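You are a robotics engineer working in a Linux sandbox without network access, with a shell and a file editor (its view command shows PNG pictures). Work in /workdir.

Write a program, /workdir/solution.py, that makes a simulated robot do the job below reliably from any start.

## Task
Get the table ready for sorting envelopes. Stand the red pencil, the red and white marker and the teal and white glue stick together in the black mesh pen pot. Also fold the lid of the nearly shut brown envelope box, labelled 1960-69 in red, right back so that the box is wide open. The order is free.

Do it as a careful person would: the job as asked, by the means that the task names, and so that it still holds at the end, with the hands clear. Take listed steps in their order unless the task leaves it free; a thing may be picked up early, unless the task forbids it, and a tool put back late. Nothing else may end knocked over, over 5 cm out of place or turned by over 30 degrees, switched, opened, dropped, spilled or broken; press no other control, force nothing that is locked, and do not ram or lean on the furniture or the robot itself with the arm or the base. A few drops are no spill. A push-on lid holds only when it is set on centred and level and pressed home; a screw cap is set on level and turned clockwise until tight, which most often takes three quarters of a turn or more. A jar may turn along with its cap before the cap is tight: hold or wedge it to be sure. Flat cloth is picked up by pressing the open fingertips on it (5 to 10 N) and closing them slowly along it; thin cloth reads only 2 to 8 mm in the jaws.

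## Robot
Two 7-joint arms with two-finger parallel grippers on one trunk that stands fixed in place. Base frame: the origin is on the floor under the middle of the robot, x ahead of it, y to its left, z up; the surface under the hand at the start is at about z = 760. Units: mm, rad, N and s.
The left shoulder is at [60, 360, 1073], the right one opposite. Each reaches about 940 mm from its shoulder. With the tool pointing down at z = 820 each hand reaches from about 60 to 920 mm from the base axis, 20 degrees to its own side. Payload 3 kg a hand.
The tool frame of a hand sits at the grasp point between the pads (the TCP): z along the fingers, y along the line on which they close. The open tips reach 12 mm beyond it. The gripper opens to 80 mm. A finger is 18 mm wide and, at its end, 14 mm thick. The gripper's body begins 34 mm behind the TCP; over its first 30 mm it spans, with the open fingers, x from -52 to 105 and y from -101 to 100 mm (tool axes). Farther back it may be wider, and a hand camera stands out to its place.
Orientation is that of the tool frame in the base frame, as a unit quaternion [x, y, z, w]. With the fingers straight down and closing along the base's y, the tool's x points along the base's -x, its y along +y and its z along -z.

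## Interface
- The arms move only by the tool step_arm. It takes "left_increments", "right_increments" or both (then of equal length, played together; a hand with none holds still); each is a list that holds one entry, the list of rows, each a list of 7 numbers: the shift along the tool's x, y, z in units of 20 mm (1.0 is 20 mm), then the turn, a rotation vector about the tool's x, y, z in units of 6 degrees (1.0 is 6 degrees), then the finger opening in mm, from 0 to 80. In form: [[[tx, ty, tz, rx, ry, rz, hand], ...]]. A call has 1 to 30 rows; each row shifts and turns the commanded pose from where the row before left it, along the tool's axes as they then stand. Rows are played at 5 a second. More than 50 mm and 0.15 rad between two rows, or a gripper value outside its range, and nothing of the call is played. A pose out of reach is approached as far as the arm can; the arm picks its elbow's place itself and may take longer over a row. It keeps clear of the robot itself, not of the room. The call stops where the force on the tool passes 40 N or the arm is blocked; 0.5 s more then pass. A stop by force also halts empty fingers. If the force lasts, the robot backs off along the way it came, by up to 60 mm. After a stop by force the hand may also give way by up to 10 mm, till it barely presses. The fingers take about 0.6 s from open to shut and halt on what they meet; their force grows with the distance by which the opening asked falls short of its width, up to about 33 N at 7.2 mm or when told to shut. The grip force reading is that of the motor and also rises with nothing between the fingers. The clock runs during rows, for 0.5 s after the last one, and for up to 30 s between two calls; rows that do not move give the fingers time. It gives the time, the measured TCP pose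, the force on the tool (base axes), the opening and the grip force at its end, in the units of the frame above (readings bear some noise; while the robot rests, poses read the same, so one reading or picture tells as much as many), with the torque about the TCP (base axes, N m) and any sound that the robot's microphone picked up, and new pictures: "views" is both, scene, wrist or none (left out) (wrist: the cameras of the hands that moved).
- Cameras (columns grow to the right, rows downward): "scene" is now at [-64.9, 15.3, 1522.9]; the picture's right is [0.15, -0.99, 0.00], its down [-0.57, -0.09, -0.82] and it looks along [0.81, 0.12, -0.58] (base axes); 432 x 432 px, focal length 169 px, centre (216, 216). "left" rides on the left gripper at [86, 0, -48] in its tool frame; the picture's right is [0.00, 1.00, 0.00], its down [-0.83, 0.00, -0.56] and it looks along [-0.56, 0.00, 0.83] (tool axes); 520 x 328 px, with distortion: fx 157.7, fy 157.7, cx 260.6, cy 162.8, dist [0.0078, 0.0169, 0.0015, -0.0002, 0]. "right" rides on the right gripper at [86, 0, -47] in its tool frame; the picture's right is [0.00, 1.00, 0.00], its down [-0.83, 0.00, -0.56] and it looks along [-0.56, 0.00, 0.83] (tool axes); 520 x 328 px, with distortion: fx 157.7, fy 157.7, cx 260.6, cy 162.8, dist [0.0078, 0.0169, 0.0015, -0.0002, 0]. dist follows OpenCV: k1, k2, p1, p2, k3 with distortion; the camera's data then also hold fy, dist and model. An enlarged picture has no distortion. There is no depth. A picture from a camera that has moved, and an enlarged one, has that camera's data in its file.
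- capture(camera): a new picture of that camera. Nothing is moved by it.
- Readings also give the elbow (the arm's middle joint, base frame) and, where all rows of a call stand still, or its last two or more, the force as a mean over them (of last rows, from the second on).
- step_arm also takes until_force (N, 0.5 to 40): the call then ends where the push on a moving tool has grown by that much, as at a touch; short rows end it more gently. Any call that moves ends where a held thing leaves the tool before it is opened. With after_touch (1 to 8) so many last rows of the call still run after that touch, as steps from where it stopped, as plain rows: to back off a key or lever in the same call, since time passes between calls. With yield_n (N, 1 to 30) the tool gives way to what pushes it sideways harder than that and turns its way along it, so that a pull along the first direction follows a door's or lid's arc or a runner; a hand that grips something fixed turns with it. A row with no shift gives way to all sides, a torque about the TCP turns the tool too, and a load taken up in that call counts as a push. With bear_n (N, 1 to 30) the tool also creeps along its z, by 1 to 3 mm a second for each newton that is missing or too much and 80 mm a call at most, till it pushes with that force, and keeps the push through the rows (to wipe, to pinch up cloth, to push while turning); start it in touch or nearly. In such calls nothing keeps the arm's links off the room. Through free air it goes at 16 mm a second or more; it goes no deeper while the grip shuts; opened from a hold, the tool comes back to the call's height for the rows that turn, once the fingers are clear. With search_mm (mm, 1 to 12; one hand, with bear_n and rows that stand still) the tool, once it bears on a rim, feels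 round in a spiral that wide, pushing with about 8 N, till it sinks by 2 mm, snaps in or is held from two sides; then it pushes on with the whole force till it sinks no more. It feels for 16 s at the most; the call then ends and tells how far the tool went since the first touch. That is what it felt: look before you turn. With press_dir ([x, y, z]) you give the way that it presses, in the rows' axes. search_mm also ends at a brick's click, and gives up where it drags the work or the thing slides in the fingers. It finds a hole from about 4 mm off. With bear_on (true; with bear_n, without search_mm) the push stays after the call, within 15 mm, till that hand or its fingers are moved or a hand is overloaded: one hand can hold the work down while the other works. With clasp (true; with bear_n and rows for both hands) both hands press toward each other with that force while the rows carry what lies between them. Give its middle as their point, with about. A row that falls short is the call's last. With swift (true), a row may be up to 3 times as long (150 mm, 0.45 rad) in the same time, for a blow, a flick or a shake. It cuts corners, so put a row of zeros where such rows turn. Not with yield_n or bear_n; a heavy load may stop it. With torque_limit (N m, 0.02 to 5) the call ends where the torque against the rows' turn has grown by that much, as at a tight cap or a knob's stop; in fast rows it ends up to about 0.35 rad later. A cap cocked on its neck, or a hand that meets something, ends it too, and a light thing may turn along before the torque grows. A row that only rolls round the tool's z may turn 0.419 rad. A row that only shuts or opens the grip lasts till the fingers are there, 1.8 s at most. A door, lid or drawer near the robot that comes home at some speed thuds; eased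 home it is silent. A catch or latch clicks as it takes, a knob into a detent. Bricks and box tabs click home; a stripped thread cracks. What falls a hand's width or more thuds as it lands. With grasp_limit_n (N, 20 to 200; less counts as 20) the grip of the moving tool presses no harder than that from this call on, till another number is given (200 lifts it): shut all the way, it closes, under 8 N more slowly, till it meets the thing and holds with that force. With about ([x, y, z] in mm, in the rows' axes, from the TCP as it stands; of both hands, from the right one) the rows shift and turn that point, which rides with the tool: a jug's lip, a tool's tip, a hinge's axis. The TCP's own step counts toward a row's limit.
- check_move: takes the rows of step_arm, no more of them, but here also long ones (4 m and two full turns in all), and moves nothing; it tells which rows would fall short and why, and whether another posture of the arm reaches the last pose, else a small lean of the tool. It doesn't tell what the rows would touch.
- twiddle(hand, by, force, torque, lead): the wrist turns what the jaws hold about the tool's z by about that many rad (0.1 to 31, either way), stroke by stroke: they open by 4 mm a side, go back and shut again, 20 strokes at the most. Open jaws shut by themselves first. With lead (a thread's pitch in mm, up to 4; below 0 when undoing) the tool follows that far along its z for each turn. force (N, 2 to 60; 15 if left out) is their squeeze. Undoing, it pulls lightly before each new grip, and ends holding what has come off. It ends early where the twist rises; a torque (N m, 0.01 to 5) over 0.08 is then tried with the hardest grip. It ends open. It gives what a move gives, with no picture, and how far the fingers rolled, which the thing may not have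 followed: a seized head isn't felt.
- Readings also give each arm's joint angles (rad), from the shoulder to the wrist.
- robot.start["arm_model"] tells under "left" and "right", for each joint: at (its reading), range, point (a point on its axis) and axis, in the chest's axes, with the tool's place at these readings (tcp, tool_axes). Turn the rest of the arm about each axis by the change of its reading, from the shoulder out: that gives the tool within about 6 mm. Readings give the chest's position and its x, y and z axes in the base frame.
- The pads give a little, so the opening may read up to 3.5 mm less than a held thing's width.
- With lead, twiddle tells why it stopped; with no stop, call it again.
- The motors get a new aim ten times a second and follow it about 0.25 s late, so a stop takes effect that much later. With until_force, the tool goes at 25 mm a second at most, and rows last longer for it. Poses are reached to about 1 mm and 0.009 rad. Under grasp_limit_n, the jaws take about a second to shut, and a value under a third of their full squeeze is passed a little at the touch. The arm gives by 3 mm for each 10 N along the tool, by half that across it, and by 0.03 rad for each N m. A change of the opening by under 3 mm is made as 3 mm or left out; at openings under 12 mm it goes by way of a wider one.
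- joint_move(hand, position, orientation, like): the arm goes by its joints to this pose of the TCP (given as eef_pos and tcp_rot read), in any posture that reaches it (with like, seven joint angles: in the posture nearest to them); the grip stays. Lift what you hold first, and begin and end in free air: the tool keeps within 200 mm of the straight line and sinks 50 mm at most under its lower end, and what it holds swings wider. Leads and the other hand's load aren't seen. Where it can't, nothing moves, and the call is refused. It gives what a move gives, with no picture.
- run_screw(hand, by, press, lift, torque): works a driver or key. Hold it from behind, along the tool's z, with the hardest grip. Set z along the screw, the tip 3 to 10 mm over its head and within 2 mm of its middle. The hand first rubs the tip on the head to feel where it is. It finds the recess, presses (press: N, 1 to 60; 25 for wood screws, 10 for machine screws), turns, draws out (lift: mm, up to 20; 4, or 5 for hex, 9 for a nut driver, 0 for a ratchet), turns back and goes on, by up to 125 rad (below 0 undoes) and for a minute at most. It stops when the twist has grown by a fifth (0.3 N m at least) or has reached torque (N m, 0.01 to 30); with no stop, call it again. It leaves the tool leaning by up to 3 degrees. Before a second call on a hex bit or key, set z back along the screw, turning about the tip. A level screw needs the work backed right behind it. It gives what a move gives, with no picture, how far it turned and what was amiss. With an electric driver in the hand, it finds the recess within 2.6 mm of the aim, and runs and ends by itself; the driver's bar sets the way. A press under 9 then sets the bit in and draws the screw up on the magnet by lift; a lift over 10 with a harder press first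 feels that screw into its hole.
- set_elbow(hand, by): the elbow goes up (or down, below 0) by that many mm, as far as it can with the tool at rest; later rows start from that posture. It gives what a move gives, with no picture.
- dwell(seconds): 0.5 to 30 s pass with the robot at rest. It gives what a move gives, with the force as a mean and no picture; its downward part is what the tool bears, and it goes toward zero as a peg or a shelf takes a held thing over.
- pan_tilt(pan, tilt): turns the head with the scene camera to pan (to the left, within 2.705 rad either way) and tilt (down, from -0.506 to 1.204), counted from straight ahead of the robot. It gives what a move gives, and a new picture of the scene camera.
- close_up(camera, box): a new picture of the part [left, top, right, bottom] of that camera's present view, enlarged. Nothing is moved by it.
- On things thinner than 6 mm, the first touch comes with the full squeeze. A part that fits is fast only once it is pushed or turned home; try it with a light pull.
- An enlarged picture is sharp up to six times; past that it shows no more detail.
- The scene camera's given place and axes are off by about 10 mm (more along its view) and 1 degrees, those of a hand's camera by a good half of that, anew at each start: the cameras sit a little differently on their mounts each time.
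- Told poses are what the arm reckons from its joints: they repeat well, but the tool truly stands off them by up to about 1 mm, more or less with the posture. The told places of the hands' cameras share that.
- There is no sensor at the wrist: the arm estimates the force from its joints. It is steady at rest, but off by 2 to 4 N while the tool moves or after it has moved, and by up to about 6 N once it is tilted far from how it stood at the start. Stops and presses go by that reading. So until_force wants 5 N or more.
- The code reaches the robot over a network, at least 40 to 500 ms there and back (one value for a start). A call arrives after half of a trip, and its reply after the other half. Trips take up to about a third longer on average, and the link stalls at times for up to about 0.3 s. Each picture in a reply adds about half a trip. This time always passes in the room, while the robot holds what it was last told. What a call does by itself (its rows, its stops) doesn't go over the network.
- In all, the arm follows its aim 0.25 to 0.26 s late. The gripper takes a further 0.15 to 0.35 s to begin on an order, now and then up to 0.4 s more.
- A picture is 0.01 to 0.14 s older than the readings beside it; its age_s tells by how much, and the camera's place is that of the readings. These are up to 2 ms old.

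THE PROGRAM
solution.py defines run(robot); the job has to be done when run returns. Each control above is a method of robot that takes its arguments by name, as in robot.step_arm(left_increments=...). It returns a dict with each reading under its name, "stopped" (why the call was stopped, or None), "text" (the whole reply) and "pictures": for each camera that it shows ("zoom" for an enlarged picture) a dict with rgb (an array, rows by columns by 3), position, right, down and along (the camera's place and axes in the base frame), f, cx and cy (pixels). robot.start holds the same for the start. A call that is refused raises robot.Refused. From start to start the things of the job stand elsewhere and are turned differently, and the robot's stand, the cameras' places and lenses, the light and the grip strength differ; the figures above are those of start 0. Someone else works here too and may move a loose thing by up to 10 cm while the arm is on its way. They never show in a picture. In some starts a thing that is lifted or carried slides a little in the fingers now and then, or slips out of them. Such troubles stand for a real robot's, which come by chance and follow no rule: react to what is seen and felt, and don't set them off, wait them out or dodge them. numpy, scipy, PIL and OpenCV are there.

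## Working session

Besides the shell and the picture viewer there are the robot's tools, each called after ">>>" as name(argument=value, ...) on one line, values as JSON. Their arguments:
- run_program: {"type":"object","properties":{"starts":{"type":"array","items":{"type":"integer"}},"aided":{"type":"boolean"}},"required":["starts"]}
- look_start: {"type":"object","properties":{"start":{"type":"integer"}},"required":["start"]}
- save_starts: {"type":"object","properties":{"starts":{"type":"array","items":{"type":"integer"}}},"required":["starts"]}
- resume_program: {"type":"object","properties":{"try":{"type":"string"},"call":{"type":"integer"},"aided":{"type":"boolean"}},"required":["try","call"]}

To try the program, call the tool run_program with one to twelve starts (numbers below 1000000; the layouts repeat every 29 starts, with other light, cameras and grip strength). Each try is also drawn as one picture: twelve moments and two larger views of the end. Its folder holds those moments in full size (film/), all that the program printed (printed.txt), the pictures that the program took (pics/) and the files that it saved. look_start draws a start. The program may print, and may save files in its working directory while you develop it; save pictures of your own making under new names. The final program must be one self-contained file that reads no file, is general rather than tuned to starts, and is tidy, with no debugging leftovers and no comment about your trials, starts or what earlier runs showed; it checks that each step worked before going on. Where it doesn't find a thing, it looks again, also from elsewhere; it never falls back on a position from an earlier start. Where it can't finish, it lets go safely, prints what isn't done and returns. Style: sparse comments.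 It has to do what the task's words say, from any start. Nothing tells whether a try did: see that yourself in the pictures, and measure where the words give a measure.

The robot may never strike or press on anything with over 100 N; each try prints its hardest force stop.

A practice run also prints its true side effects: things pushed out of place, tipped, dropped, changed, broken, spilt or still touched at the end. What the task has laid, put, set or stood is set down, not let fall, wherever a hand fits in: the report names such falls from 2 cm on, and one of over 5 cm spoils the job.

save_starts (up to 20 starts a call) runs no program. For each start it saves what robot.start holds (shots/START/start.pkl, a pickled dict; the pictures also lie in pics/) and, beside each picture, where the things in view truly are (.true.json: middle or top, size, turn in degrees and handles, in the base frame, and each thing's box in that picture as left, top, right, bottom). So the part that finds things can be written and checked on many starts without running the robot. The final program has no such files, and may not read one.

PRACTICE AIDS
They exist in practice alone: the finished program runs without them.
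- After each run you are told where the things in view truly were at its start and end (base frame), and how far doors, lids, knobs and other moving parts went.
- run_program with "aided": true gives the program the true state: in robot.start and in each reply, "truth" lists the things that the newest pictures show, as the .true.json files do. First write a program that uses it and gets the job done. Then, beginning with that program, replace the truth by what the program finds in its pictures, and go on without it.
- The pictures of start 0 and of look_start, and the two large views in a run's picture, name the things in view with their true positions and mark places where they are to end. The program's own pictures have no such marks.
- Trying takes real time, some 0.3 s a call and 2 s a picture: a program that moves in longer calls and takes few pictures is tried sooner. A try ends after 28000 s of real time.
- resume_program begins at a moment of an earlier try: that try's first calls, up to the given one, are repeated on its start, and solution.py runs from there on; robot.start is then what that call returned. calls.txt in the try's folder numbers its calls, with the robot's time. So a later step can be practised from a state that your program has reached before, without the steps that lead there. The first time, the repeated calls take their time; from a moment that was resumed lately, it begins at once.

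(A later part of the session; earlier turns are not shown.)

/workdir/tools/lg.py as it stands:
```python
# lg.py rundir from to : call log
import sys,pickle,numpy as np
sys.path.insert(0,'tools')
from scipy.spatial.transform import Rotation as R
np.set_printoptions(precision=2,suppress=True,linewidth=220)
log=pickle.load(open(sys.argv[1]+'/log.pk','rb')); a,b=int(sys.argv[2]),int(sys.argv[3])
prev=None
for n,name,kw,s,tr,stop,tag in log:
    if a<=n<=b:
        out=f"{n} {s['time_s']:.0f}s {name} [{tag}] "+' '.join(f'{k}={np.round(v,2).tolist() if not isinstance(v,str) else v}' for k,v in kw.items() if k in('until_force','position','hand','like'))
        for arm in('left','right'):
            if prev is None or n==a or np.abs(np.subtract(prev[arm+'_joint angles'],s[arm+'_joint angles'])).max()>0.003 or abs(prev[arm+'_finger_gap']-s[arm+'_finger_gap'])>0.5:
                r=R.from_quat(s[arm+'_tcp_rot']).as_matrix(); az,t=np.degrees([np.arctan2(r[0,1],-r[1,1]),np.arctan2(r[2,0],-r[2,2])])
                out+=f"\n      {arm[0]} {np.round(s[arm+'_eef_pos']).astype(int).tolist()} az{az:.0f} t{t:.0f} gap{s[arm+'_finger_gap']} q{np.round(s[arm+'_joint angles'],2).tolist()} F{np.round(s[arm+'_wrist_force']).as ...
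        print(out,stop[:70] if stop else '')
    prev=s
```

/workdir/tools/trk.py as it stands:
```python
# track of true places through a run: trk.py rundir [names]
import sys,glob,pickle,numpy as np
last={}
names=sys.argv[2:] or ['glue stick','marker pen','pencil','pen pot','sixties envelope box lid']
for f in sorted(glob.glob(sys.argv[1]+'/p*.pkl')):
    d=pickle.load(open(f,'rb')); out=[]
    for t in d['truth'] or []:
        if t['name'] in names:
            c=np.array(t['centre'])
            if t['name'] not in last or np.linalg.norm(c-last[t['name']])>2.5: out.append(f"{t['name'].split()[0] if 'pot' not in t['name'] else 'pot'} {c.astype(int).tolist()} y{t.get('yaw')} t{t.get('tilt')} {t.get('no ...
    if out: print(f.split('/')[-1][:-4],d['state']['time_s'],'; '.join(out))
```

>>> run_program(starts=[2,11,12,13,15,22,23,24,26,27,28,7], aided=true)

```text
start 2: the program ran to its end; ended at 379 s after 219 calls; force stops 0; side effects: none; picture: runs/017_start2/film.png
truly, at the start (base frame, mm): glue stick middle [544.0, 91.0, 808.0], turned -1.0 degrees; pen pot middle [425.0, -132.0, 809.0], turned -92.0 degrees; marker pen middle [347.0, 4.0, 769.0], turned 53.0 degrees; pencil middle [582.0, -168.0, 764.0], turned -77.0 degrees; sixties envelope box lid middle [839.0, 35.0, 907.0], turned to 18.2 degrees (shut 0.0, open 178.0)
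truly, at the end (base frame, mm): glue stick middle [448.0, -131.0, 812.0], turned 4.0 degrees; pen pot middle [425.0, -133.0, 809.0], turned -92.0 degrees; marker pen middle [411.0, -135.0, 831.0], turned -146.0 degrees; pencil middle [429.0, -102.0, 849.0], turned 85.0 degrees; sixties envelope box lid middle [840.0, 254.0, 894.0], turned to 180.1 degrees (shut 0.0, open 178.0)
truly, parts that move: sixties envelope box lid turns from 0 (shut) to 178 (open) degrees: 18.2 at the start, 18.2 to 180.1 on the way, 180.1 at the end
[49] glue l [543.  91.] 0 
[63] slid [1, 17]
[105] mark l [375.  42.] 44 
[136] no grasp
[136] pushclear-pencil
[147] penc r [ 549. -232.] 35 
   [159] step_arm stopped: stopped in row 5 (right hand): the held thing left the tool; the commanded pose is now the measured one
the right arm was stopped: stopped in row 5 (right hand): the held thing left the tool; the commanded pose is now the measured one
[159] setdown
[169] penc r [ 548. -237.] 35 
   [181] step_arm stopped: stopped in row 4 (right hand): the held thing left the tool; the commanded pose is now the measured one
the right arm was stopped: stopped in row 4 (right hand): the held thing left the tool; the commanded pose is now the measured one
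[181] setdown
[191] penc r [ 546. -245.] 35 
Done.
real 368 cpu 18 calls 219

start 11: the program ran to its end; ended at 330 s after 171 calls; force stops 0; side effects: none; picture: runs/017_start11/film.png
truly, at the start (base frame, mm): glue stick middle [372.0, 192.0, 808.0], turned -170.0 degrees; pen pot middle [527.0, -438.0, 809.0], turned 85.0 degrees; marker pen middle [387.0, -86.0, 769.0], turned 102.0 degrees; pencil middle [419.0, 171.0, 764.0], turned 83.0 degrees; sixties envelope box lid middle [889.0, 35.0, 907.0], turned to 18.2 degrees (shut 0.0, open 178.0)
truly, at the end (base frame, mm): glue stick middle [510.0, -436.0, 812.0], turned 174.0 degrees; pen pot middle [526.0, -439.0, 809.0], turned 86.0 degrees; marker pen middle [548.0, -439.0, 831.0], turned 124.0 degrees; pencil middle [532.0, -469.0, 849.0], turned 103.0 degrees; sixties envelope box lid middle [890.0, 254.0, 894.0], turned to 180.1 degrees (shut 0.0, open 178.0)
truly, parts that move: sixties envelope box lid turns from 0 (shut) to 178 (open) degrees: 18.2 at the start, 18.2 to 180.1 on the way, 180.1 at the end; seventies envelope box lid turns from 0 (shut) to 178 (open) degrees: 212 at the start, 212 to 212 on the way, 212 at the end
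[48] glue r [372. 193.] 0 
[111] mark r [376. -41.] 44 
[141] penc r [411. 111.] 44 
Done.
real 325 cpu 15 calls 171

start 12: the program ran to its end; ended at 279 s after 164 calls; force stops 0; side effects: none; picture: runs/017_start12/film.png
truly, at the start (base frame, mm): glue stick middle [375.0, 351.0, 808.0], turned 149.0 degrees; pen pot middle [296.0, 6.0, 809.0], turned -145.0 degrees; marker pen middle [507.0, -19.0, 769.0], turned -75.0 degrees; pencil middle [474.0, 185.0, 764.0], turned 51.0 degrees; sixties envelope box lid middle [789.0, 85.0, 907.0], turned to 18.2 degrees (shut 0.0, open 178.0); first-day cover stack middle [602.0, 422.0, 820.0], turned -91.0 degrees; first-day cover stack middle [615.0, 422.0, 820.0], turned -91.0 degrees; first-day cover stack middle [629.0, 422.0, 820.0], turned -91.0 degrees; first-day cover stack middle [642.0, 421.0, 820.0], turned -91.0 degrees; first-day cover stack middle [655.0, 421.0, 820.0], turned -91.0 degrees; first-day cover stack middle [670.0, 421.0, 820.0], turned -91.0 degrees; first-day cover stack middle [684.0, 421.0, 820.0], turned -91.0 degrees; first-day cover stack middle [695.0, 421.0, 820.0], turned -91.0 degrees; first-day cover stack middle [707.0, 421.0, 820.0], turned -91.0 degrees
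truly, at the end (base frame, mm): glue stick middle [278.0, 7.0, 812.0], turned 148.0 degrees; pen pot middle [296.0, 6.0, 809.0], turned -145.0 degrees; marker pen middle [317.0, 6.0, 831.0], turned 132.0 degrees; pencil middle [308.0, -22.0, 849.0], turned 108.0 degrees; sixties envelope box lid middle [790.0, 304.0, 894.0], turned to 180.1 degrees (shut 0.0, open 178.0)
truly, parts that move: sixties envelope box lid turns from 0 (shut) to 178 (open) degrees: 18.2 at the start, 18.2 to 180.1 on the way, 180.1 at the end; seventies envelope box lid turns from 0 (shut) to 178 (open) degrees: 212 at the start, 212 to 212 on the way, 212 at the end
[48] glue r [374. 350.] 0 
[54] glue r [377. 351.] 0 
[105] mark r [496.  28.] 44 
[135] penc l [436. 140.] 26 
Done.
real 294 cpu 16 calls 164

start 13: the program ran to its end; ended at 287 s after 170 calls; force stops 0; side effects: none; picture: runs/017_start13/film.png
truly, at the start (base frame, mm): glue stick middle [442.0, 298.0, 808.0], turned 160.0 degrees; pen pot middle [527.0, -59.0, 809.0], turned 175.0 degrees; marker pen middle [440.0, -50.0, 769.0], turned -90.0 degrees; pencil middle [383.0, 35.0, 764.0], turned -86.0 degrees; sixties envelope box lid middle [889.0, 35.0, 907.0], turned to 18.2 degrees (shut 0.0, open 178.0)
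truly, at the end (base frame, mm): glue stick middle [512.0, -60.0, 812.0], turned 159.0 degrees; pen pot middle [527.0, -59.0, 809.0], turned 175.0 degrees; marker pen middle [547.0, -60.0, 831.0], turned 124.0 degrees; pencil middle [539.0, -30.0, 849.0], turned -109.0 degrees; sixties envelope box lid middle [890.0, 254.0, 894.0], turned to 180.1 degrees (shut 0.0, open 178.0)
truly, parts that move: sixties envelope box lid turns from 0 (shut) to 178 (open) degrees: 18.2 at the start, 18.2 to 180.1 on the way, 180.1 at the end
[48] glue r [442. 299.] 0 
[102] mark r [442.  -1.] 44 
[110] mark r [ 462. -167.] 44 
[140] penc r [379.  96.] 44 
Done.
real 301 cpu 14 calls 170

start 15: the program ran to its end; ended at 309 s after 160 calls; force stops 0; side effects: none; picture: runs/017_start15/film.png
truly, at the start (base frame, mm): glue stick middle [395.0, 358.0, 808.0], turned 3.0 degrees; pen pot middle [576.0, -11.0, 809.0], turned -89.0 degrees; marker pen middle [341.0, -74.0, 769.0], turned 19.0 degrees; pencil middle [388.0, 159.0, 764.0], turned -85.0 degrees; sixties envelope box lid middle [839.0, 35.0, 907.0], turned to 18.2 degrees (shut 0.0, open 178.0); first-day cover stack middle [652.0, 372.0, 820.0], turned -91.0 degrees; first-day cover stack middle [665.0, 372.0, 820.0], turned -91.0 degrees; first-day cover stack middle [679.0, 372.0, 820.0], turned -91.0 degrees; first-day cover stack middle [692.0, 372.0, 820.0], turned -91.0 degrees
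truly, at the end (base frame, mm): glue stick middle [555.0, -9.0, 812.0], turned 5.0 degrees; pen pot middle [576.0, -11.0, 809.0], turned -89.0 degrees; marker pen middle [592.0, -7.0, 831.0], turned 10.0 degrees; pencil middle [574.0, -42.0, 849.0], turned -88.0 degrees; sixties envelope box lid middle [839.0, 254.0, 894.0], turned to 180.1 degrees (shut 0.0, open 178.0)
truly, parts that move: sixties envelope box lid turns from 0 (shut) to 178 (open) degrees: 18.2 at the start, 18.2 to 180.1 on the way, 180.1 at the end
[48] glue r [394. 360.] 25 
[102] mark l [295. -87.] 44 
[133] penc l [393.  97.] 44 
Done.
real 316 cpu 15 calls 160

start 22: the program ran to its end; ended at 288 s after 161 calls; force stops 0; side effects: none; picture: runs/017_start22/film.png
truly, at the start (base frame, mm): glue stick middle [330.0, 142.0, 808.0], turned -175.0 degrees; pen pot middle [402.0, -462.0, 809.0], turned -84.0 degrees; marker pen middle [392.0, -43.0, 769.0], turned -154.0 degrees; pencil middle [570.0, -185.0, 764.0], turned 22.0 degrees; sixties envelope box lid middle [839.0, -15.0, 907.0], turned to 18.2 degrees (shut 0.0, open 178.0)
truly, at the end (base frame, mm): glue stick middle [416.0, -450.0, 812.0], turned 49.0 degrees; pen pot middle [402.0, -462.0, 809.0], turned -84.0 degrees; marker pen middle [405.0, -478.0, 831.0], turned 72.0 degrees; pencil middle [374.0, -449.0, 849.0], turned -37.0 degrees; sixties envelope box lid middle [840.0, 204.0, 894.0], turned to 180.1 degrees (shut 0.0, open 178.0)
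truly, parts that move: sixties envelope box lid turns from 0 (shut) to 178 (open) degrees: 18.2 at the start, 18.2 to 180.1 on the way, 180.1 at the end
[48] glue r [330. 143.] 25 
[103] mark r [435. -23.] 44 
[107] mark r [436. -22.] 44 
[134] penc r [ 514. -207.] 26 
Done.
real 297 cpu 14 calls 161

start 23: the program ran to its end; ended at 428 s after 217 calls; force stops 0; side effects: none; picture: runs/017_start23/film.png
truly, at the start (base frame, mm): glue stick middle [393.0, 71.0, 808.0], turned -129.0 degrees; pen pot middle [434.0, -189.0, 809.0], turned 0.0 degrees; marker pen middle [527.0, 26.0, 769.0], turned -6.0 degrees; pencil middle [531.0, 160.0, 764.0], turned -176.0 degrees; sixties envelope box lid middle [839.0, 85.0, 907.0], turned to 18.2 degrees (shut 0.0, open 178.0)
truly, at the end (base frame, mm): glue stick middle [415.0, -189.0, 812.0], turned -100.0 degrees; pen pot middle [434.0, -189.0, 809.0], turned 0.0 degrees; marker pen middle [453.0, -190.0, 831.0], turned 175.0 degrees; pencil middle [440.0, -219.0, 849.0], turned -76.0 degrees; sixties envelope box lid middle [840.0, 304.0, 894.0], turned to 180.1 degrees (shut 0.0, open 178.0)
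truly, parts that move: sixties envelope box lid turns from 0 (shut) to 178 (open) degrees: 18.2 at the start, 18.2 to 180.1 on the way, 180.1 at the end
[46] glue l [395.  72.] 0 
the glue stick would not go into the pot
[80] setdown
[100] glue l [527. -81.] 0 
[156] mark r [480.  32.] 44 
[188] penc r [469. 155.] 44 
Done.
real 393 cpu 18 calls 217

start 24: the program ran to its end; ended at 411 s after 197 calls; force stops 0; side effects: none; picture: runs/017_start24/film.png
truly, at the start (base frame, mm): glue stick middle [320.0, 131.0, 808.0], turned -82.0 degrees; pen pot middle [486.0, -209.0, 809.0], turned -92.0 degrees; marker pen middle [321.0, -53.0, 769.0], turned 100.0 degrees; pencil middle [442.0, 241.0, 764.0], turned 171.0 degrees; sixties envelope box lid middle [839.0, 85.0, 907.0], turned to 18.2 degrees (shut 0.0, open 178.0)
truly, at the end (base frame, mm): glue stick middle [468.0, -211.0, 812.0], turned -81.0 degrees; pen pot middle [486.0, -210.0, 809.0], turned -92.0 degrees; marker pen middle [506.0, -211.0, 831.0], turned 124.0 degrees; pencil middle [487.0, -179.0, 849.0], turned 102.0 degrees; sixties envelope box lid middle [840.0, 304.0, 894.0], turned to 180.1 degrees (shut 0.0, open 178.0)
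truly, parts that move: sixties envelope box lid turns from 0 (shut) to 178 (open) degrees: 18.2 at the start, 18.2 to 180.1 on the way, 180.1 at the end
[46] glue r [320. 130.] 0 
[98] mark r [312.  -9.] 44 
[128] penc r [380. 250.] 44 
the right arm fell short
[145] penc r [380. 250.] 26 
[155] penc r [392. 310.] 44 
   [158] joint_move refused: it found no way there; nothing moved
the right arm cannot get there: it found no way there; nothing moved
[168] penc r [391. 308.] 26 
Done.
real 372 cpu 16 calls 197

start 26: the program ran to its end; ended at 305 s after 153 calls; force stops 0; side effects: none; picture: runs/017_start26/film.png
truly, at the start (base frame, mm): glue stick middle [507.0, 100.0, 808.0], turned 9.0 degrees; pen pot middle [402.0, -514.0, 809.0], turned -33.0 degrees; marker pen middle [356.0, -151.0, 769.0], turned -110.0 degrees; pencil middle [483.0, -174.0, 764.0], turned 118.0 degrees; sixties envelope box lid middle [789.0, -15.0, 907.0], turned to 18.2 degrees (shut 0.0, open 178.0); first-day cover stack middle [645.0, -188.0, 820.0], turned -88.0 degrees; first-day cover stack middle [656.0, -188.0, 820.0], turned -88.0 degrees; first-day cover stack middle [670.0, -187.0, 820.0], turned -88.0 degrees; first-day cover stack middle [686.0, -187.0, 820.0], turned -88.0 degrees; first-day cover stack middle [699.0, -187.0, 820.0], turned -88.0 degrees; first-day cover stack middle [711.0, -186.0, 820.0], turned -88.0 degrees; first-day cover stack middle [725.0, -186.0, 820.0], turned -88.0 degrees; crumpled paper ball middle [554.0, -454.0, 775.0], turned -10.0 degrees; crumpled paper ball middle [575.0, -454.0, 775.0], turned -50.0 degrees; first-day cover stack middle [738.0, -186.0, 820.0], turned -88.0 degrees; crumpled paper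 ball middle [565.0, -472.0, 775.0], turned -90.0 degrees
truly, at the end (base frame, mm): glue stick middle [410.0, -497.0, 812.0], turned 99.0 degrees; pen pot middle [403.0, -515.0, 809.0], turned -33.0 degrees; marker pen middle [406.0, -533.0, 831.0], turned 70.0 degrees; pencil middle [372.0, -513.0, 849.0], turned 168.0 degrees; sixties envelope box lid middle [790.0, 204.0, 894.0], turned to 180.1 degrees (shut 0.0, open 178.0)
truly, parts that move: sixties envelope box lid turns from 0 (shut) to 178 (open) degrees: 18.2 at the start, 18.2 to 180.1 on the way, 180.1 at the end
[46] glue r [508. 100.] -25 
[58] slid [6, -3]
[98] mark r [ 376. -106.] 35 
[126] penc r [ 455. -119.] 44 
Done.
real 295 cpu 13 calls 153

start 27: the program ran to its end; ended at 554 s after 307 calls; force stops 0; side effects: none; picture: runs/017_start27/film.png
truly, at the start (base frame, mm): glue stick middle [393.0, -8.0, 808.0], turned -129.0 degrees; pen pot middle [383.0, -407.0, 809.0], turned 22.0 degrees; marker pen middle [442.0, -69.0, 769.0], turned 82.0 degrees; pencil middle [573.0, -18.0, 764.0], turned -174.0 degrees; sixties envelope box lid middle [889.0, 35.0, 907.0], turned to 18.2 degrees (shut 0.0, open 178.0)
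truly, at the end (base frame, mm): glue stick middle [377.0, -416.0, 812.0], turned -85.0 degrees; pen pot middle [386.0, -408.0, 809.0], turned 23.0 degrees; marker pen middle [402.0, -395.0, 831.0], turned -111.0 degrees; pencil middle [373.0, -378.0, 850.0], turned 109.0 degrees; sixties envelope box lid middle [890.0, 254.0, 894.0], turned to 180.1 degrees (shut 0.0, open 178.0)
truly, parts that move: sixties envelope box lid turns from 0 (shut) to 178 (open) degrees: 18.2 at the start, 18.2 to 180.1 on the way, 180.1 at the end

[159] setdown
[179] penc l [445. -32.] 44 
   [192] check: left hand would fall short: row 14, 15 (row 14: the arm is stretched; 
   [193] check: left hand would fall short: row 16, 17 (row 16: the arm is stretched; 
   [194] check: left hand would fall short: row 17, 18, 19, 20 (row 17: joint 7 at its
   [195] check: left hand would fall short: row 16, 17 (row 16: joint 7 at its end (1 
   [196] check: left hand would fall short: row 16, 17, 18, 19 (row 16: joint 7 at its
   [197] check: left hand would fall short: row 16, 17, 18, 19, 20, 21 (row 16: joint 
   [198] check: left hand would fall short: row 13, 14 (row 13: the arm is stretched; 
   [199] check: left hand would fall short: row 13, 14 (row 13: the arm is stretched; 
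   [200] check: left hand would fall short: row 15, 16 (row 15: the arm is stretched; 
   [201] check: left hand would fall short: row 18, 19 (row 18: joint 7 at its end (1 
   [202] check: left hand would fall short: row 17, 18 (row 17: joint 7 at its end (1 
   [203] check: left hand would fall short: row 11, 12, 13, 14, 15, 16, 17, 18, 19, 20
the left arm cannot carry the pencil there
[203] setdown
[223] penc l [551.  31.] 26 
   [224] joint_move refused: it found no way there; nothing moved
the right arm cannot get there: it found no way there; nothing moved
[232] penc l [445. -31.] 26 
   [245] check: left hand would fall short: row 13, 14, 15 (row 13: the arm is stretch
   [246] check: left hand would fall short: row 15, 16, 17 (row 15: the arm is stretch
   [247] check: left hand would fall short: row 16, 17, 18, 19, 20 (row 16: joint 7 at
   [248] check: left hand would fall short: row 21, 22, 23 (row 21: joint 7 at its end
   [249] check: left hand would fall short: row 15, 16, 17, 18, 19 (row 15: joint 7 at
   [250] check: left hand would fall short: row 16, 17, 18, 19, 20, 21 (row 16: joint 
   [251] check: left hand would fall short: row 11, 12 (row 11: the arm is stretched; 
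   [252] check: left hand would fall short: row 12, 13, 14 (row 12: the arm is stretch
   [253] check: left hand would fall short: row 14, 15, 16 (row 14: the arm is stretch
   [254] check: left hand would fall short: row 17, 18, 19 (row 17: joint 7 at its end
   [255] check: left hand would fall short: row 16, 17, 18 (row 16: joint 7 at its end
   [256] check: left hand would fall short: row 15, 16, 17, 18, 19, 20 (row 15: joint 
the left arm cannot carry the pencil there
[256] setdown
[276] penc l [445. -31.] 44 
Done.
real 480 cpu 21 calls 307

start 28: the program ran to its end; ended at 684 s after 429 calls; force stops 0; side effects: none; picture: runs/017_start28/film.png
truly, at the start (base frame, mm): glue stick middle [433.0, 94.0, 808.0], turned 154.0 degrees; pen pot middle [494.0, -225.0, 809.0], turned 94.0 degrees; marker pen middle [428.0, -58.0, 769.0], turned 74.0 degrees; pencil middle [339.0, -54.0, 764.0], turned 64.0 degrees; sixties envelope box lid middle [839.0, -15.0, 907.0], turned to 18.2 degrees (shut 0.0, open 178.0)
truly, at the end (base frame, mm): glue stick middle [517.0, -210.0, 812.0], turned 116.0 degrees; pen pot middle [497.0, -223.0, 809.0], turned 94.0 degrees; marker pen middle [480.0, -224.0, 831.0], turned 4.0 degrees; pencil middle [509.0, -250.0, 847.0], turned 109.0 degrees; sixties envelope box lid middle [839.0, 204.0, 894.0], turned to 180.1 degrees (shut 0.0, open 178.0)
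truly, parts that move: sixties envelope box lid turns from 0 (shut) to 178 (open) degrees: 18.2 at the start, 18.2 to 180.1 on the way, 180.1 at the end
[53] glue l [434.  95.] 0 
[67] slid [0, 15]
   [70] step_arm stopped: stopped in row 22 (left hand): the held thing left the tool; the commanded pose is now the measured one
the glue stick slipped out of the fingers
[108] no grasp
[108] pushclear-glue
the hand has no room at the glue stick
[147] no grasp
[147] pushclear-glue
the hand has no room at the glue stick
[184] mark l [441. -12.] 44 
[199] slid [-3, 1]
[216] penc l [ 314. -107.] 44 
   [230] step_arm stopped: stopped in row 7 (left hand): the held thing left the tool; the commanded pose is now the measured one
the left arm was stopped: stopped in row 7 (left hand): the held thing left the tool; the commanded pose is now the measured one
[230] setdown
[240] penc l [ 359. -115.] 44 
the left arm fell short
[260] setdown
[261] slid [-9, -3]
[264] slid [7, -4]
[280] penc l [387. -33.] 44 
[295] slid [-3, -1]
the left arm fell short
[300] setdown
[304] slid [1, 0]
[320] penc l [392. -31.] 26 
[380] no grasp
[380] pushclear-glue
the hand has no room at the glue stick
[419] no grasp
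[419] pushclear-glue
the hand has no room at the glue stick
Not done: the glue stick is not in the pen pot
real 598 cpu 33 calls 429

start 7: the program ran to its end; ended at 326 s after 163 calls; force stops 0; side effects: none; picture: runs/017_start7/film.png
truly, at the start (base frame, mm): glue stick middle [412.0, 250.0, 808.0], turned -100.0 degrees; pen pot middle [329.0, -203.0, 809.0], turned -136.0 degrees; marker pen middle [394.0, 3.0, 769.0], turned 96.0 degrees; pencil middle [323.0, 154.0, 764.0], turned 77.0 degrees; sixties envelope box lid middle [789.0, 35.0, 907.0], turned to 18.2 degrees (shut 0.0, open 178.0)
truly, at the end (base frame, mm): glue stick middle [347.0, -201.0, 812.0], turned -129.0 degrees; pen pot middle [329.0, -203.0, 809.0], turned -136.0 degrees; marker pen middle [319.0, -189.0, 831.0], turned 168.0 degrees; pencil middle [340.0, -215.0, 835.0], turned 156.0 degrees; sixties envelope box lid middle [790.0, 254.0, 894.0], turned to 180.1 degrees (shut 0.0, open 178.0)
truly, parts that move: sixties envelope box lid turns from 0 (shut) to 178 (open) degrees: 18.2 at the start, 18.2 to 180.1 on the way, 180.1 at the end
[48] glue l [412. 251.] 0 
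[102] mark r [388.  50.] 35 
[117] slid [-1, 1]
[132] penc l [308.  95.] 44 
Done.
real 300 cpu 14 calls 163
```

```bash
cd /workdir && python tools/lg.py runs/017_start23 55 84 | cut -c1-190; python tools/trk.py runs/017_start23 'glue stick' 'pen pot'
```

```text
55 107s step_arm [closeon-glue] until_force=7
      l [395, 72, 843] az150 t-0 gap65.1 q[0.67, 0.15, 0.04, 2.6, -0.01, 0.39, 0.2] F[0, 1, 0]
      r [300, -679, 1199] az-180 t-0 gap80.0 q[-0.89, -0.51, -0.03, 2.24, -0.01, 1.4, -0.92] F[1, 0, 0] 
56 107s close_up [lookagain-glue]  
57 109s step_arm [closeon-glue] 
      l [395, 72, 843] az150 t-0 gap24.1 q[0.68, 0.15, 0.03, 2.59, -0.03, 0.39, 0.21] F[0, 1, 0] 
58 109s check_move [carry]  
59 112s step_arm [carry] 
      l [427, -77, 864] az150 t0 gap24.1 q[0.78, 0.38, 0.1, 2.15, -0.06, 0.62, 0.39] F[-1, 1, -1]
      r [301, -680, 1200] az180 t0 gap80.0 q[-0.89, -0.5, -0.03, 2.24, -0.02, 1.41, -0.91] F[1, 1, 1] 
60 112s close_up [checkhold]  
61 116s step_arm [comeover] 
      l [444, -194, 959] az150 t-7 gap24.1 q[0.87, 0.44, 0.12, 1.79, -0.14, 0.8, 0.54] F[0, 0, -1] 
62 116s close_up [insert]  
63 120s step_arm [insert] until_force=6.0
      l [444, -194, 883] az150 t-7 gap24.1 q[0.91, 0.56, 0.06, 1.81, -0.14, 0.67, 0.55] F[0, 1, -1] 
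64 123s step_arm [insert] until_force=6.0
      l [444, -194, 871] az150 t-8 gap24.1 q[0.92, 0.58, 0.06, 1.82, -0.15, 0.63, 0.56] F[-2, -1, 0] 
65 125s step_arm [insert] 
      l [444, -194, 958] az150 t-7 gap24.1 q[0.9, 0.44, 0.08, 1.78, -0.13, 0.81, 0.53] F[0, 1, -2] 
66 126s step_arm [comeover] 
      l [444, -194, 960] az150 t-7 gap24.1 q[0.9, 0.44, 0.09, 1.79, -0.13, 0.81, 0.52] F[0, 0, 0] 
67 126s close_up [insert]  
68 131s step_arm [insert] until_force=6.0
      l [444, -194, 882] az150 t-7 gap24.1 q[0.9, 0.56, 0.07, 1.81, -0.15, 0.66, 0.56] F[0, -1, -1] 
69 134s step_arm [insert] until_force=6.0
      l [444, -194, 871] az150 t-7 gap24.1 q[0.91, 0.58, 0.07, 1.82, -0.16, 0.64, 0.56] F[0, -1, -1] 
70 136s step_arm [insert] 
      l [443, -194, 958] az150 t-7 gap24.1 q[0.89, 0.44, 0.1, 1.79, -0.12, 0.81, 0.53] F[-1, -1, -1] 
71 137s step_arm [comeover] 
      l [444, -194, 960] az150 t-7 gap24.1 q[0.89, 0.44, 0.09, 1.79, -0.13, 0.8, 0.53] F[-1, 0, -1] 
72 137s close_up [insert]  
73 142s step_arm [insert] until_force=6.0
      l [445, -194, 883] az150 t-7 gap24.1 q[0.9, 0.56, 0.08, 1.82, -0.16, 0.66, 0.56] F[-1, 0, -1] 
74 145s step_arm [insert] until_force=6.0
      l [444, -193, 870] az150 t-7 gap24.1 q[0.9, 0.58, 0.08, 1.82, -0.16, 0.64, 0.56] F[0, -1, 0] 
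75 146s step_arm [insert] 
      l [444, -193, 958] az150 t-7 gap24.1 q[0.88, 0.44, 0.11, 1.79, -0.13, 0.81, 0.53] F[0, 0, -2] 
76 148s step_arm [comeover] 
      l [444, -194, 959] az150 t-7 gap24.1 q[0.88, 0.44, 0.11, 1.79, -0.13, 0.8, 0.53] F[0, -1, -2] 
77 148s close_up [insert]  
78 152s step_arm [insert] until_force=6.0
      l [444, -194, 884] az150 t-7 gap24.1 q[0.88, 0.56, 0.09, 1.82, -0.16, 0.66, 0.56] F[-1, 0, 0] 
79 155s step_arm [insert] until_force=6.0
      l [444, -192, 870] az150 t-7 gap24.1 q[0.89, 0.58, 0.09, 1.81, -0.17, 0.65, 0.57] F[0, -1, -1] 
80 157s step_arm [insert] 
      l [444, -194, 958] az150 t-7 gap24.1 q[0.88, 0.44, 0.11, 1.79, -0.14, 0.81, 0.55] F[0, -1, -1] 
81 157s close_up [checkhold]  
82 157s check_move [carry]  
83 162s step_arm [carry] 
      l [529, -81, 864] az180 t-0 gap24.1 q[0.79, 0.55, -0.04, 1.86, 0.03, 0.73, 0.73] F[-1, 0, -1] 
84 162s close_up [checkhold]  
p000_left_ 0.0 glue [393, 71, 808] y-129.0 t0 ; pot [434, -189, 809] y0.0 t0 
p060_left_z_checkhold 112.2 glue [425, -77, 828] y-130.0 t1 
p062_left_z_insert 115.5 glue [446, -196, 924] y-129.0 t7 
p084_left_z_checkhold 161.6 glue [528, -82, 829] y-100.0 t1 
p097_right_z_inspectpot 184.2 glue [528, -81, 808] y-100.0 t0 
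p114_left_z_checkhold 212.4 glue [514, -111, 828] y-100.0 t1 
p116_left_z_insert 215.7 glue [422, -188, 925] y-100.0 t7 
p127_right_z_inspectpot 239.7 glue [415, -189, 812] y-100.0 t0 
```

```bash
cd /workdir && python tools/lg.py runs/017_start28 62 80 | cut -c1-190; python tools/trk.py runs/017_start28 'glue stick' 'pen pot' pencil;  python tools/lg.py runs/017_start28 252 260 | cut -c1-190;  python tools/lg.py runs/017_start28 292 300 | cut -c1-190
```

```text
62 98s step_arm [closeon-glue] until_force=7
      l [434, 95, 844] az-135 t0 gap64.9 q[0.57, 0.18, 0.04, 2.54, -0.01, 0.41, 1.4] F[1, -1, 0]
      r [301, -680, 1199] az180 t-0 gap79.9 q[-0.89, -0.5, -0.03, 2.24, -0.01, 1.4, -0.91] F[0, 1, 0] 
63 98s close_up [lookagain-glue]  
64 100s step_arm [closeon-glue] 
      l [434, 95, 844] az-135 t0 gap24.1 q[0.57, 0.18, 0.04, 2.54, -0.01, 0.42, 1.4] F[1, -1, 1] 
65 100s check_move [carry]  
66 104s step_arm [carry] 
      l [524, -102, 864] az-150 t-0 gap23.5 q[0.72, 0.58, 0.07, 1.8, -0.06, 0.76, 1.35] F[0, 1, -2] 
67 104s close_up [checkhold]  
68 107s step_arm [comeover] 
      l [500, -222, 973] az-150 t-7 gap23.5 q[0.9, 0.66, 0.06, 1.37, -0.17, 1.11, 1.54] F[0, 0, 0] 
69 107s close_up [insert]  
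70 112s step_arm [insert] until_force=6.0
      l [498, -222, 869] az-150 t-7 gap0.0 q[0.92, 0.78, 0.04, 1.43, -0.19, 0.92, 1.59] F[0, -1, 2] stopped in row 22 (left hand): the held thing left the tool; the comma
71 114s step_arm [recover] 
      l [496, -224, 894] az-150 t-7 gap0.0 q[0.92, 0.74, 0.04, 1.43, -0.19, 0.96, 1.58] F[1, 0, -2] 
72 115s step_arm [recover] 
      l [495, -224, 1059] az-150 t-7 gap0.0 q[0.92, 0.59, 0.06, 1.25, -0.16, 1.29, 1.54] F[1, -2, 0] 
73 119s joint_move [recover] hand=left position=[300.0, 680.0, 1200.0] like=[-0.88, -0.5, -0.04, 2.24, -0.02, 1.4, -0.91]
      l [300, 680, 1200] az-180 t0 gap0.0 q[-0.89, -0.5, -0.03, 2.24, -0.02, 1.41, -0.92] F[2, 0, 0] 
74 120s step_arm [recover] 
      l [300, 680, 1200] az180 t-0 gap0.0 q[-0.89, -0.51, -0.03, 2.24, -0.01, 1.4, -0.92] F[2, 0, 1] 
75 123s joint_move [inspectpot] hand=right position=[495.0, -180.41, 1073.33] like=[0.59, -0.04, 0.0, 2.12, -0.49, 1.44, -0.83]
      r [495, -180, 1073] az-90 t34 gap79.9 q[0.52, -0.04, 0.07, 2.12, -0.49, 1.43, -0.83] F[-2, -1, 1] 
76 124s step_arm [inspectpot]  
77 124s close_up [inspectpot]  
78 126s joint_move [locate-glue] hand=right position=[498.4, -67.52, 1063.33] like=[0.75, 0.18, -0.0, 1.85, -0.42, 1.54, -0.72]
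      r [498, -67, 1063] az-90 t34 gap79.9 q[0.72, 0.18, 0.03, 1.85, -0.43, 1.54, -0.71] F[-2, -1, 1] 
79 127s step_arm [locate-glue] 
      r [499, -68, 1064] az-90 t34 gap79.9 q[0.72, 0.18, 0.03, 1.85, -0.43, 1.54, -0.71] F[-1, -2, 0] 
80 127s close_up [locate-glue]  
p000_left_ 0.0 glue [433, 94, 808] y154.0 t0 ; pot [494, -225, 809] y94.0 t0 ; pencil [339, -54, 764] y64.0 t0 
p067_left_z_checkhold 104.1 glue [526, -100, 809] y133.0 t0 
p069_left_z_insert 107.0 glue [506, -218, 919] y132.0 t7 
p077_right_z_inspectpot 124.3 glue [517, -211, 812] y116.0 t0 ; pot [497, -223, 809] y94.0 t0 
p237_right_z_inspectpot 383.9 pencil [383, -62, 764] y65.0 t36 
p255_left_z_checkhold 411.6 pencil [441, -134, 845] y30.0 t50 
p257_left_z_insert 415.8 pencil [504, -237, 967] y-50.0 t90 
p261_left_z_checkhold 425.1 pencil [507, -244, 850] y97.0 t90 
p264_left_z_checkhold 430.7 pencil [450, 3, 862] y29.0 t48 
p277_right_z_inspectpot 452.3 pencil [438, -5, 764] y29.0 t18 
p295_left_z_checkhold 480.0 pencil [478, -114, 844] y30.0 t50 
p297_left_z_insert 483.9 pencil [502, -229, 967] y24.0 t89 
p301_left_z_checkhold 493.9 pencil [507, -239, 849] y97.0 t90 
p304_left_z_checkhold 499.1 pencil [445, 1, 850] y30.0 t49 
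p317_right_z_inspectpot 520.8 pencil [443, -1, 764] y30.0 t18 
p335_left_z_checkhold 547.9 pencil [477, -115, 841] y45.0 t35 
p337_left_z_insert 551.8 pencil [502, -230, 970] y-3.0 t90 
p349_right_z_inspectpot 575.5 pencil [509, -250, 847] y109.0 t89 
252 408s step_arm [closeon-pencil] 
      l [359, -116, 776] az66 t44 gap5.8 q[1.16, 0.8, 0.02, 1.68, -0.57, 1.29, -0.48] F[-3, 0, -1]
      r [300, -680, 1200] az-180 t0 gap0.0 q[-0.89, -0.5, -0.03, 2.24, -0.02, 1.41, -0.92] F[-1, 0, 1] 
253 408s check_move [carry]  
254 412s step_arm [carry] 
      l [412, -150, 895] az30 t-0 gap5.8 q[0.67, 0.46, 0.31, 1.94, -0.19, 0.77, -1.53] F[1, 1, -2] 
255 412s close_up [checkhold]  
256 416s step_arm [comeover] 
      l [514, -230, 1026] az30 t-46 gap5.8 q[0.46, 0.96, 0.52, 0.92, 0.36, 1.53, -1.84] F[2, 0, 2] 
257 416s close_up [insert]  
258 421s step_arm [insert] until_force=6.0
      l [514, -230, 918] az30 t-46 gap5.8 q[0.46, 1.07, 0.5, 1.0, 0.34, 1.4, -1.94] F[2, 1, 2] 
259 423s step_arm [insert] until_force=6.0
      l [514, -231, 908] az30 t-46 gap5.8 q[0.46, 1.08, 0.51, 1.0, 0.34, 1.38, -1.95] F[4, 1, 3] 
260 425s step_arm [insert] 
      l [518, -244, 908] az30 t-45 gap5.8 q[0.61, 1.35, 0.5, 0.44, 0.25, 1.68, -1.79] F[4, 0, 4] 
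292 476s step_arm [closeon-pencil] 
      l [387, -34, 775] az29 t44 gap5.8 q[1.03, 0.55, 0.02, 2.2, -1.21, 0.85, -0.53] F[0, 1, -1]
      r [300, -680, 1200] az-180 t0 gap0.0 q[-0.89, -0.5, -0.03, 2.24, -0.02, 1.4, -0.92] F[-2, 2, -1] 
293 476s check_move [carry]  
294 480s step_arm [carry] 
      l [450, -131, 895] az30 t0 gap5.8 q[0.66, 0.47, 0.26, 1.91, -0.16, 0.78, -1.61] F[1, 1, -1] 
295 480s close_up [checkhold]  
296 484s step_arm [comeover] 
      l [511, -224, 1027] az30 t-43 gap5.8 q[0.46, 0.9, 0.51, 0.99, 0.34, 1.5, -1.85] F[2, 0, 2] 
297 484s close_up [insert]  
298 489s step_arm [insert] until_force=6.0
      l [512, -224, 920] az30 t-43 gap5.8 q[0.46, 1.0, 0.49, 1.08, 0.32, 1.35, -1.94] F[3, 2, 2] 
299 492s step_arm [insert] until_force=6.0
      l [512, -224, 909] az30 t-43 gap5.8 q[0.46, 1.01, 0.49, 1.09, 0.32, 1.32, -1.95] F[2, 1, 3] 
300 494s step_arm [insert] 
      l [518, -241, 908] az30 t-42 gap5.8 q[0.64, 1.36, 0.45, 0.4, 0.24, 1.7, -1.76] F[1, 1, 2] 
```

```bash
cd /workdir && python tools/lg.py runs/017_start24 128 137 | cut -c1-190; python tools/lg.py runs/017_start24 146 160 | cut -c1-190 | grep -v close_up; echo; python tools/lg.py runs/017_start27 189 208 | cut -c1-190 | grep -v check_move;  python tools/lg.py runs/017_start27 220 226 | cut -c1-190; python tools/lg.py runs/017_start27 286 298 | cut -c1-190; head -c 1500 runs/017_start27/printed.txt
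```

```text
128 267s close_up [locate-pencil] 
      l [365, 106, 1064] az60 t34 gap0.0 q[0.91, -0.32, 0.02, 2.45, -0.55, 1.31, -0.94] F[0, 1, 2]
      r [300, -680, 1200] az180 t0 gap31.5 q[-0.89, -0.5, -0.03, 2.24, -0.02, 1.41, -0.91] F[2, 0, 1] 
129 272s joint_move [stand-pencil] hand=left position=[300.0, 680.0, 1200.0] like=[-0.88, -0.5, -0.04, 2.24, -0.02, 1.4, -0.91]
      l [300, 680, 1200] az-180 t0 gap0.0 q[-0.89, -0.5, -0.03, 2.24, -0.01, 1.41, -0.91] F[-1, 0, 2] 
130 273s step_arm [stand-pencil] 
      l [300, 680, 1200] az180 t0 gap0.0 q[-0.89, -0.51, -0.03, 2.24, -0.02, 1.4, -0.92] F[0, 1, 0] 
131 274s step_arm [stand-pencil]  
132 279s joint_move [stand-pencil] hand=right position=[380.31, 249.72, 1060.0] like=[1.18, 0.4, 0.09, 1.66, -0.9, 1.14, -1.3]
      r [380, 250, 1060] az-9 t44 gap31.5 q[1.16, 0.4, 0.12, 1.66, -0.91, 1.15, -1.3] F[2, 1, 2] 
133 280s step_arm [stand-pencil] 
      r [380, 249, 971] az-9 t44 gap31.5 q[1.16, 0.5, 0.1, 1.72, -0.99, 1.04, -1.16] F[3, 3, 1] 
134 281s step_arm [recover]  
135 283s step_arm [recover] 
      r [380, 249, 1060] az-9 t44 gap31.5 q[1.14, 0.4, 0.13, 1.66, -0.92, 1.15, -1.29] F[3, 2, 1] 
136 287s joint_move [recover] hand=right position=[300.0, -680.0, 1200.0] like=[-0.88, -0.5, -0.04, 2.24, -0.02, 1.4, -0.91]
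      r [299, -681, 1199] az180 t-0 gap31.5 q[-0.89, -0.51, -0.03, 2.25, -0.01, 1.4, -0.92] F[3, 2, 0] 
137 288s step_arm [recover] 
      r [301, -679, 1201] az180 t0 gap31.5 q[-0.89, -0.5, -0.03, 2.24, -0.02, 1.41, -0.91] F[3, 1, 1] 
146 309s joint_move [stand-pencil] hand=left position=[300.0, 680.0, 1200.0] like=[-0.88, -0.5, -0.04, 2.24, -0.02, 1.4, -0.91]
      l [300, 680, 1200] az180 t-0 gap0.0 q[-0.89, -0.51, -0.03, 2.24, -0.01, 1.4, -0.92] F[-1, 0, 2]
      r [300, -680, 1200] az-180 t0 gap31.5 q[-0.89, -0.5, -0.03, 2.24, -0.01, 1.4, -0.92] F[0, 4, 1] 
147 310s step_arm [stand-pencil] 
      l [300, 680, 1200] az180 t0 gap0.0 q[-0.89, -0.5, -0.03, 2.24, -0.02, 1.41, -0.91] F[-1, -1, 2] 
148 311s step_arm [stand-pencil]  
149 316s joint_move [stand-pencil] hand=right position=[380.28, 249.84, 1060.0] like=[1.02, 0.4, 0.2, 1.61, -0.59, 1.11, -1.52]
      r [380, 250, 1060] az-9 t26 gap31.5 q[0.98, 0.4, 0.24, 1.61, -0.6, 1.12, -1.51] F[2, 2, 0] 
150 318s step_arm [stand-pencil] 
      r [381, 250, 866] az-9 t26 gap31.5 q[1.03, 0.66, 0.15, 1.7, -0.76, 0.82, -1.3] F[1, 1, 1] 
152 321s step_arm [closeon-pencil] until_force=7
      r [380, 249, 814] az-9 t26 gap31.5 q[1.05, 0.75, 0.12, 1.68, -0.81, 0.76, -1.23] F[1, 3, 2] 
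155 324s step_arm [stand-pencil] 
      r [381, 249, 865] az-9 t26 gap31.5 q[1.03, 0.66, 0.15, 1.7, -0.77, 0.82, -1.29] F[0, 1, 0] 
156 326s step_arm [stand-pencil]  
157 328s step_arm [stand-pencil] 
      r [381, 250, 1060] az-9 t26 gap31.5 q[0.98, 0.4, 0.24, 1.61, -0.61, 1.12, -1.51] F[2, 1, 1] 
159 332s joint_move [recover] hand=right position=[300.0, -680.0, 1200.0] like=[-0.88, -0.5, -0.04, 2.24, -0.02, 1.4, -0.91]
      r [300, -680, 1200] az180 t0 gap31.5 q[-0.89, -0.5, -0.03, 2.24, -0.01, 1.4, -0.92] F[3, 2, 0] 
160 334s step_arm [recover]  

189 366s close_up [lookagain-pencil] 
      l [444, -32, 778] az30 t44 gap29.2 q[0.78, 0.6, 0.18, 2.11, -1.3, 0.9, -0.6] F[0, 1, 2]
      r [300, -680, 1200] az180 t0 gap0.0 q[-0.89, -0.5, -0.03, 2.24, -0.01, 1.41, -0.91] F[0, 0, 0] 
190 368s step_arm [closeon-pencil] until_force=6.0
      l [444, -31, 776] az30 t44 gap29.2 q[0.79, 0.6, 0.17, 2.1, -1.31, 0.9, -0.58] F[1, 0, 4] 
191 370s step_arm [closeon-pencil] 
      l [444, -31, 776] az30 t44 gap5.9 q[0.79, 0.6, 0.17, 2.1, -1.31, 0.9, -0.58] F[1, 1, 4] 
204 370s close_up [checkhold]  
206 379s step_arm [carry] 
      l [466, -18, 895] az30 t-0 gap5.9 q[0.23, 0.32, 0.52, 2.2, -0.24, 0.68, -1.7] F[-2, -1, 1] 
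207 379s close_up [checkhold]  
208 382s step_arm [comeover] 
      l [444, -29, 792] az30 t44 gap5.9 q[0.79, 0.56, 0.18, 2.13, -1.29, 0.91, -0.61] F[2, 2, 2] 
220 404s close_up [inspectpot] 
      l [300, 679, 1200] az-180 t-0 gap25.9 q[-0.89, -0.51, -0.03, 2.25, -0.01, 1.4, -0.92] F[-1, 0, 2]
      r [409, -370, 1074] az-120 t34 gap0.0 q[0.2, -0.38, 0.01, 2.45, -0.43, 1.49, -0.71] F[1, 0, 0] 
221 407s joint_move [locate-pencil] hand=right position=[361.3, 76.94, 1063.89] like=[1.15, -0.0, -0.0, 2.13, -0.65, 1.17, -1.16]
      r [361, 77, 1064] az-30 t34 gap0.0 q[1.05, -0.0, 0.1, 2.13, -0.65, 1.17, -1.16] F[0, 0, 2] 
222 408s step_arm [locate-pencil] 
      r [362, 77, 1064] az-30 t34 gap0.0 q[1.04, -0.0, 0.1, 2.13, -0.65, 1.17, -1.16] F[0, 0, 1] 
223 408s close_up [locate-pencil]  
225 414s joint_move [recover] hand=right position=[300.0, -680.0, 1200.0] like=[-0.88, -0.5, -0.04, 2.24, -0.02, 1.4, -0.91]
      r [300, -680, 1200] az180 t-0 gap0.0 q[-0.89, -0.5, -0.03, 2.24, -0.01, 1.4, -0.91] F[1, 0, 0] 
226 415s step_arm [recover] 
      r [300, -680, 1200] az180 t0 gap0.0 q[-0.89, -0.5, -0.03, 2.24, -0.02, 1.41, -0.91] F[1, 0, 0] 
286 507s close_up [lookagain-pencil] 
      l [444, -32, 779] az30 t44 gap30.0 q[0.83, 0.59, 0.13, 2.11, -1.28, 0.88, -0.6] F[2, 1, 4]
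      r [300, -679, 1200] az180 t-0 gap0.0 q[-0.89, -0.51, -0.03, 2.24, -0.01, 1.4, -0.92] F[-1, 0, 0] 
287 509s step_arm [closeon-pencil] until_force=6.0
      l [445, -30, 777] az30 t44 gap30.0 q[0.83, 0.6, 0.13, 2.11, -1.29, 0.88, -0.59] F[2, 1, 4] 
288 511s step_arm [closeon-pencil] 
      l [445, -30, 776] az31 t44 gap5.9 q[0.83, 0.6, 0.13, 2.1, -1.29, 0.89, -0.58] F[3, 2, 4] 
289 511s check_move [carry]  
290 517s step_arm [carry] 
      l [451, -316, 893] az119 t0 gap5.9 q[0.94, 0.99, 0.18, 1.0, -0.17, 1.17, 0.06] F[-1, 2, -1] 
291 517s close_up [checkhold]  
292 522s step_arm [comeover] 
      l [371, -380, 1023] az120 t-46 gap5.9 q[1.18, 0.6, -0.04, 1.65, -0.44, 0.12, 0.52] F[-1, 2, 2] 
293 522s close_up [insert]  
294 528s step_arm [insert] until_force=6.0
      l [370, -378, 917] az120 t-46 gap5.9 q[1.29, 0.79, -0.21, 1.63, -0.46, -0.07, 0.63] F[-3, 1, 1] 
295 531s step_arm [insert] until_force=6.0
      l [370, -379, 910] az120 t-46 gap5.9 q[1.3, 0.81, -0.22, 1.63, -0.45, -0.09, 0.63] F[-2, 1, 2] stopped in row 11 (left hand): the force on the tool changed by as muc
296 532s step_arm [insert] 
      l [364, -369, 909] az120 t-50 gap5.9 q[1.43, 0.82, -0.38, 1.7, -0.41, -0.23, 0.69] F[-1, 0, 1] 
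297 534s step_arm [insert] 
      l [364, -369, 909] az120 t-50 gap18.1 q[1.44, 0.82, -0.39, 1.7, -0.4, -0.24, 0.69] F[0, 0, 1] 
298 536s step_arm [insert] 
      l [352, -348, 938] az120 t-51 gap18.1 q[1.49, 0.71, -0.43, 1.83, -0.41, -0.26, 0.68] F[0, -1, -1] 
[46] glue l [394.  -8.] -25 
   [58] check: left hand would fall short: row 19, 20 (row 19: the arm is stretched; 
[103] mark l [ 435. -118.] 44 
[135] penc l [513. -26.] 44 
   [148] check: left hand would fall short: row 13, 14 (row 13: the arm is stretched; 
   [149] check: left hand would fall short: row 15, 16 (row 15: the arm is stretched; 
   [150] check: left hand would fall short: row 15, 16, 17, 18 (row 15: joint 7 at its
   [151] check: left hand would fall short: row 18, 19 (row 18: joint 7 at its end (1 
   [152] check: left hand would fall short: row 17, 18, 19, 20, 21 (row 17: joint 7 at
   [153] check: left hand would fall short: row 17, 18, 19, 20, 21, 22 (row 17: joint 
   [154] check: left hand would fall short: row 15, 16, 17, 18 (row 15: the arm is str
   [155] check: left hand would fall short: row 12, 13, 14, 15 (row 12: the arm is str
   [156] check: left hand would fall short: row 13, 14 (row 13: the arm is stretched; 
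   [157] check: left hand would fall short: row 13, 14, 15, 16, 17 (row 13: the arm is
   [158] check: left hand would fall short: row 15, 16 (row 15: joint 7 at its end (1 
   [159] check: left hand would fall short: row 10, 11, 12, 13, 14, 15, 16, 17, 18, 19
the left arm cannot carry the pencil there
[159] setdown
[179] penc l [445. -32.] 44 
   [192] check: left hand would fall short: row 14, 15 (row 14: the arm is stretched; 
   [193] check: left hand would fall short: row 16, 17 (row 16: the arm is stretched; 
   [194] check: left 
```

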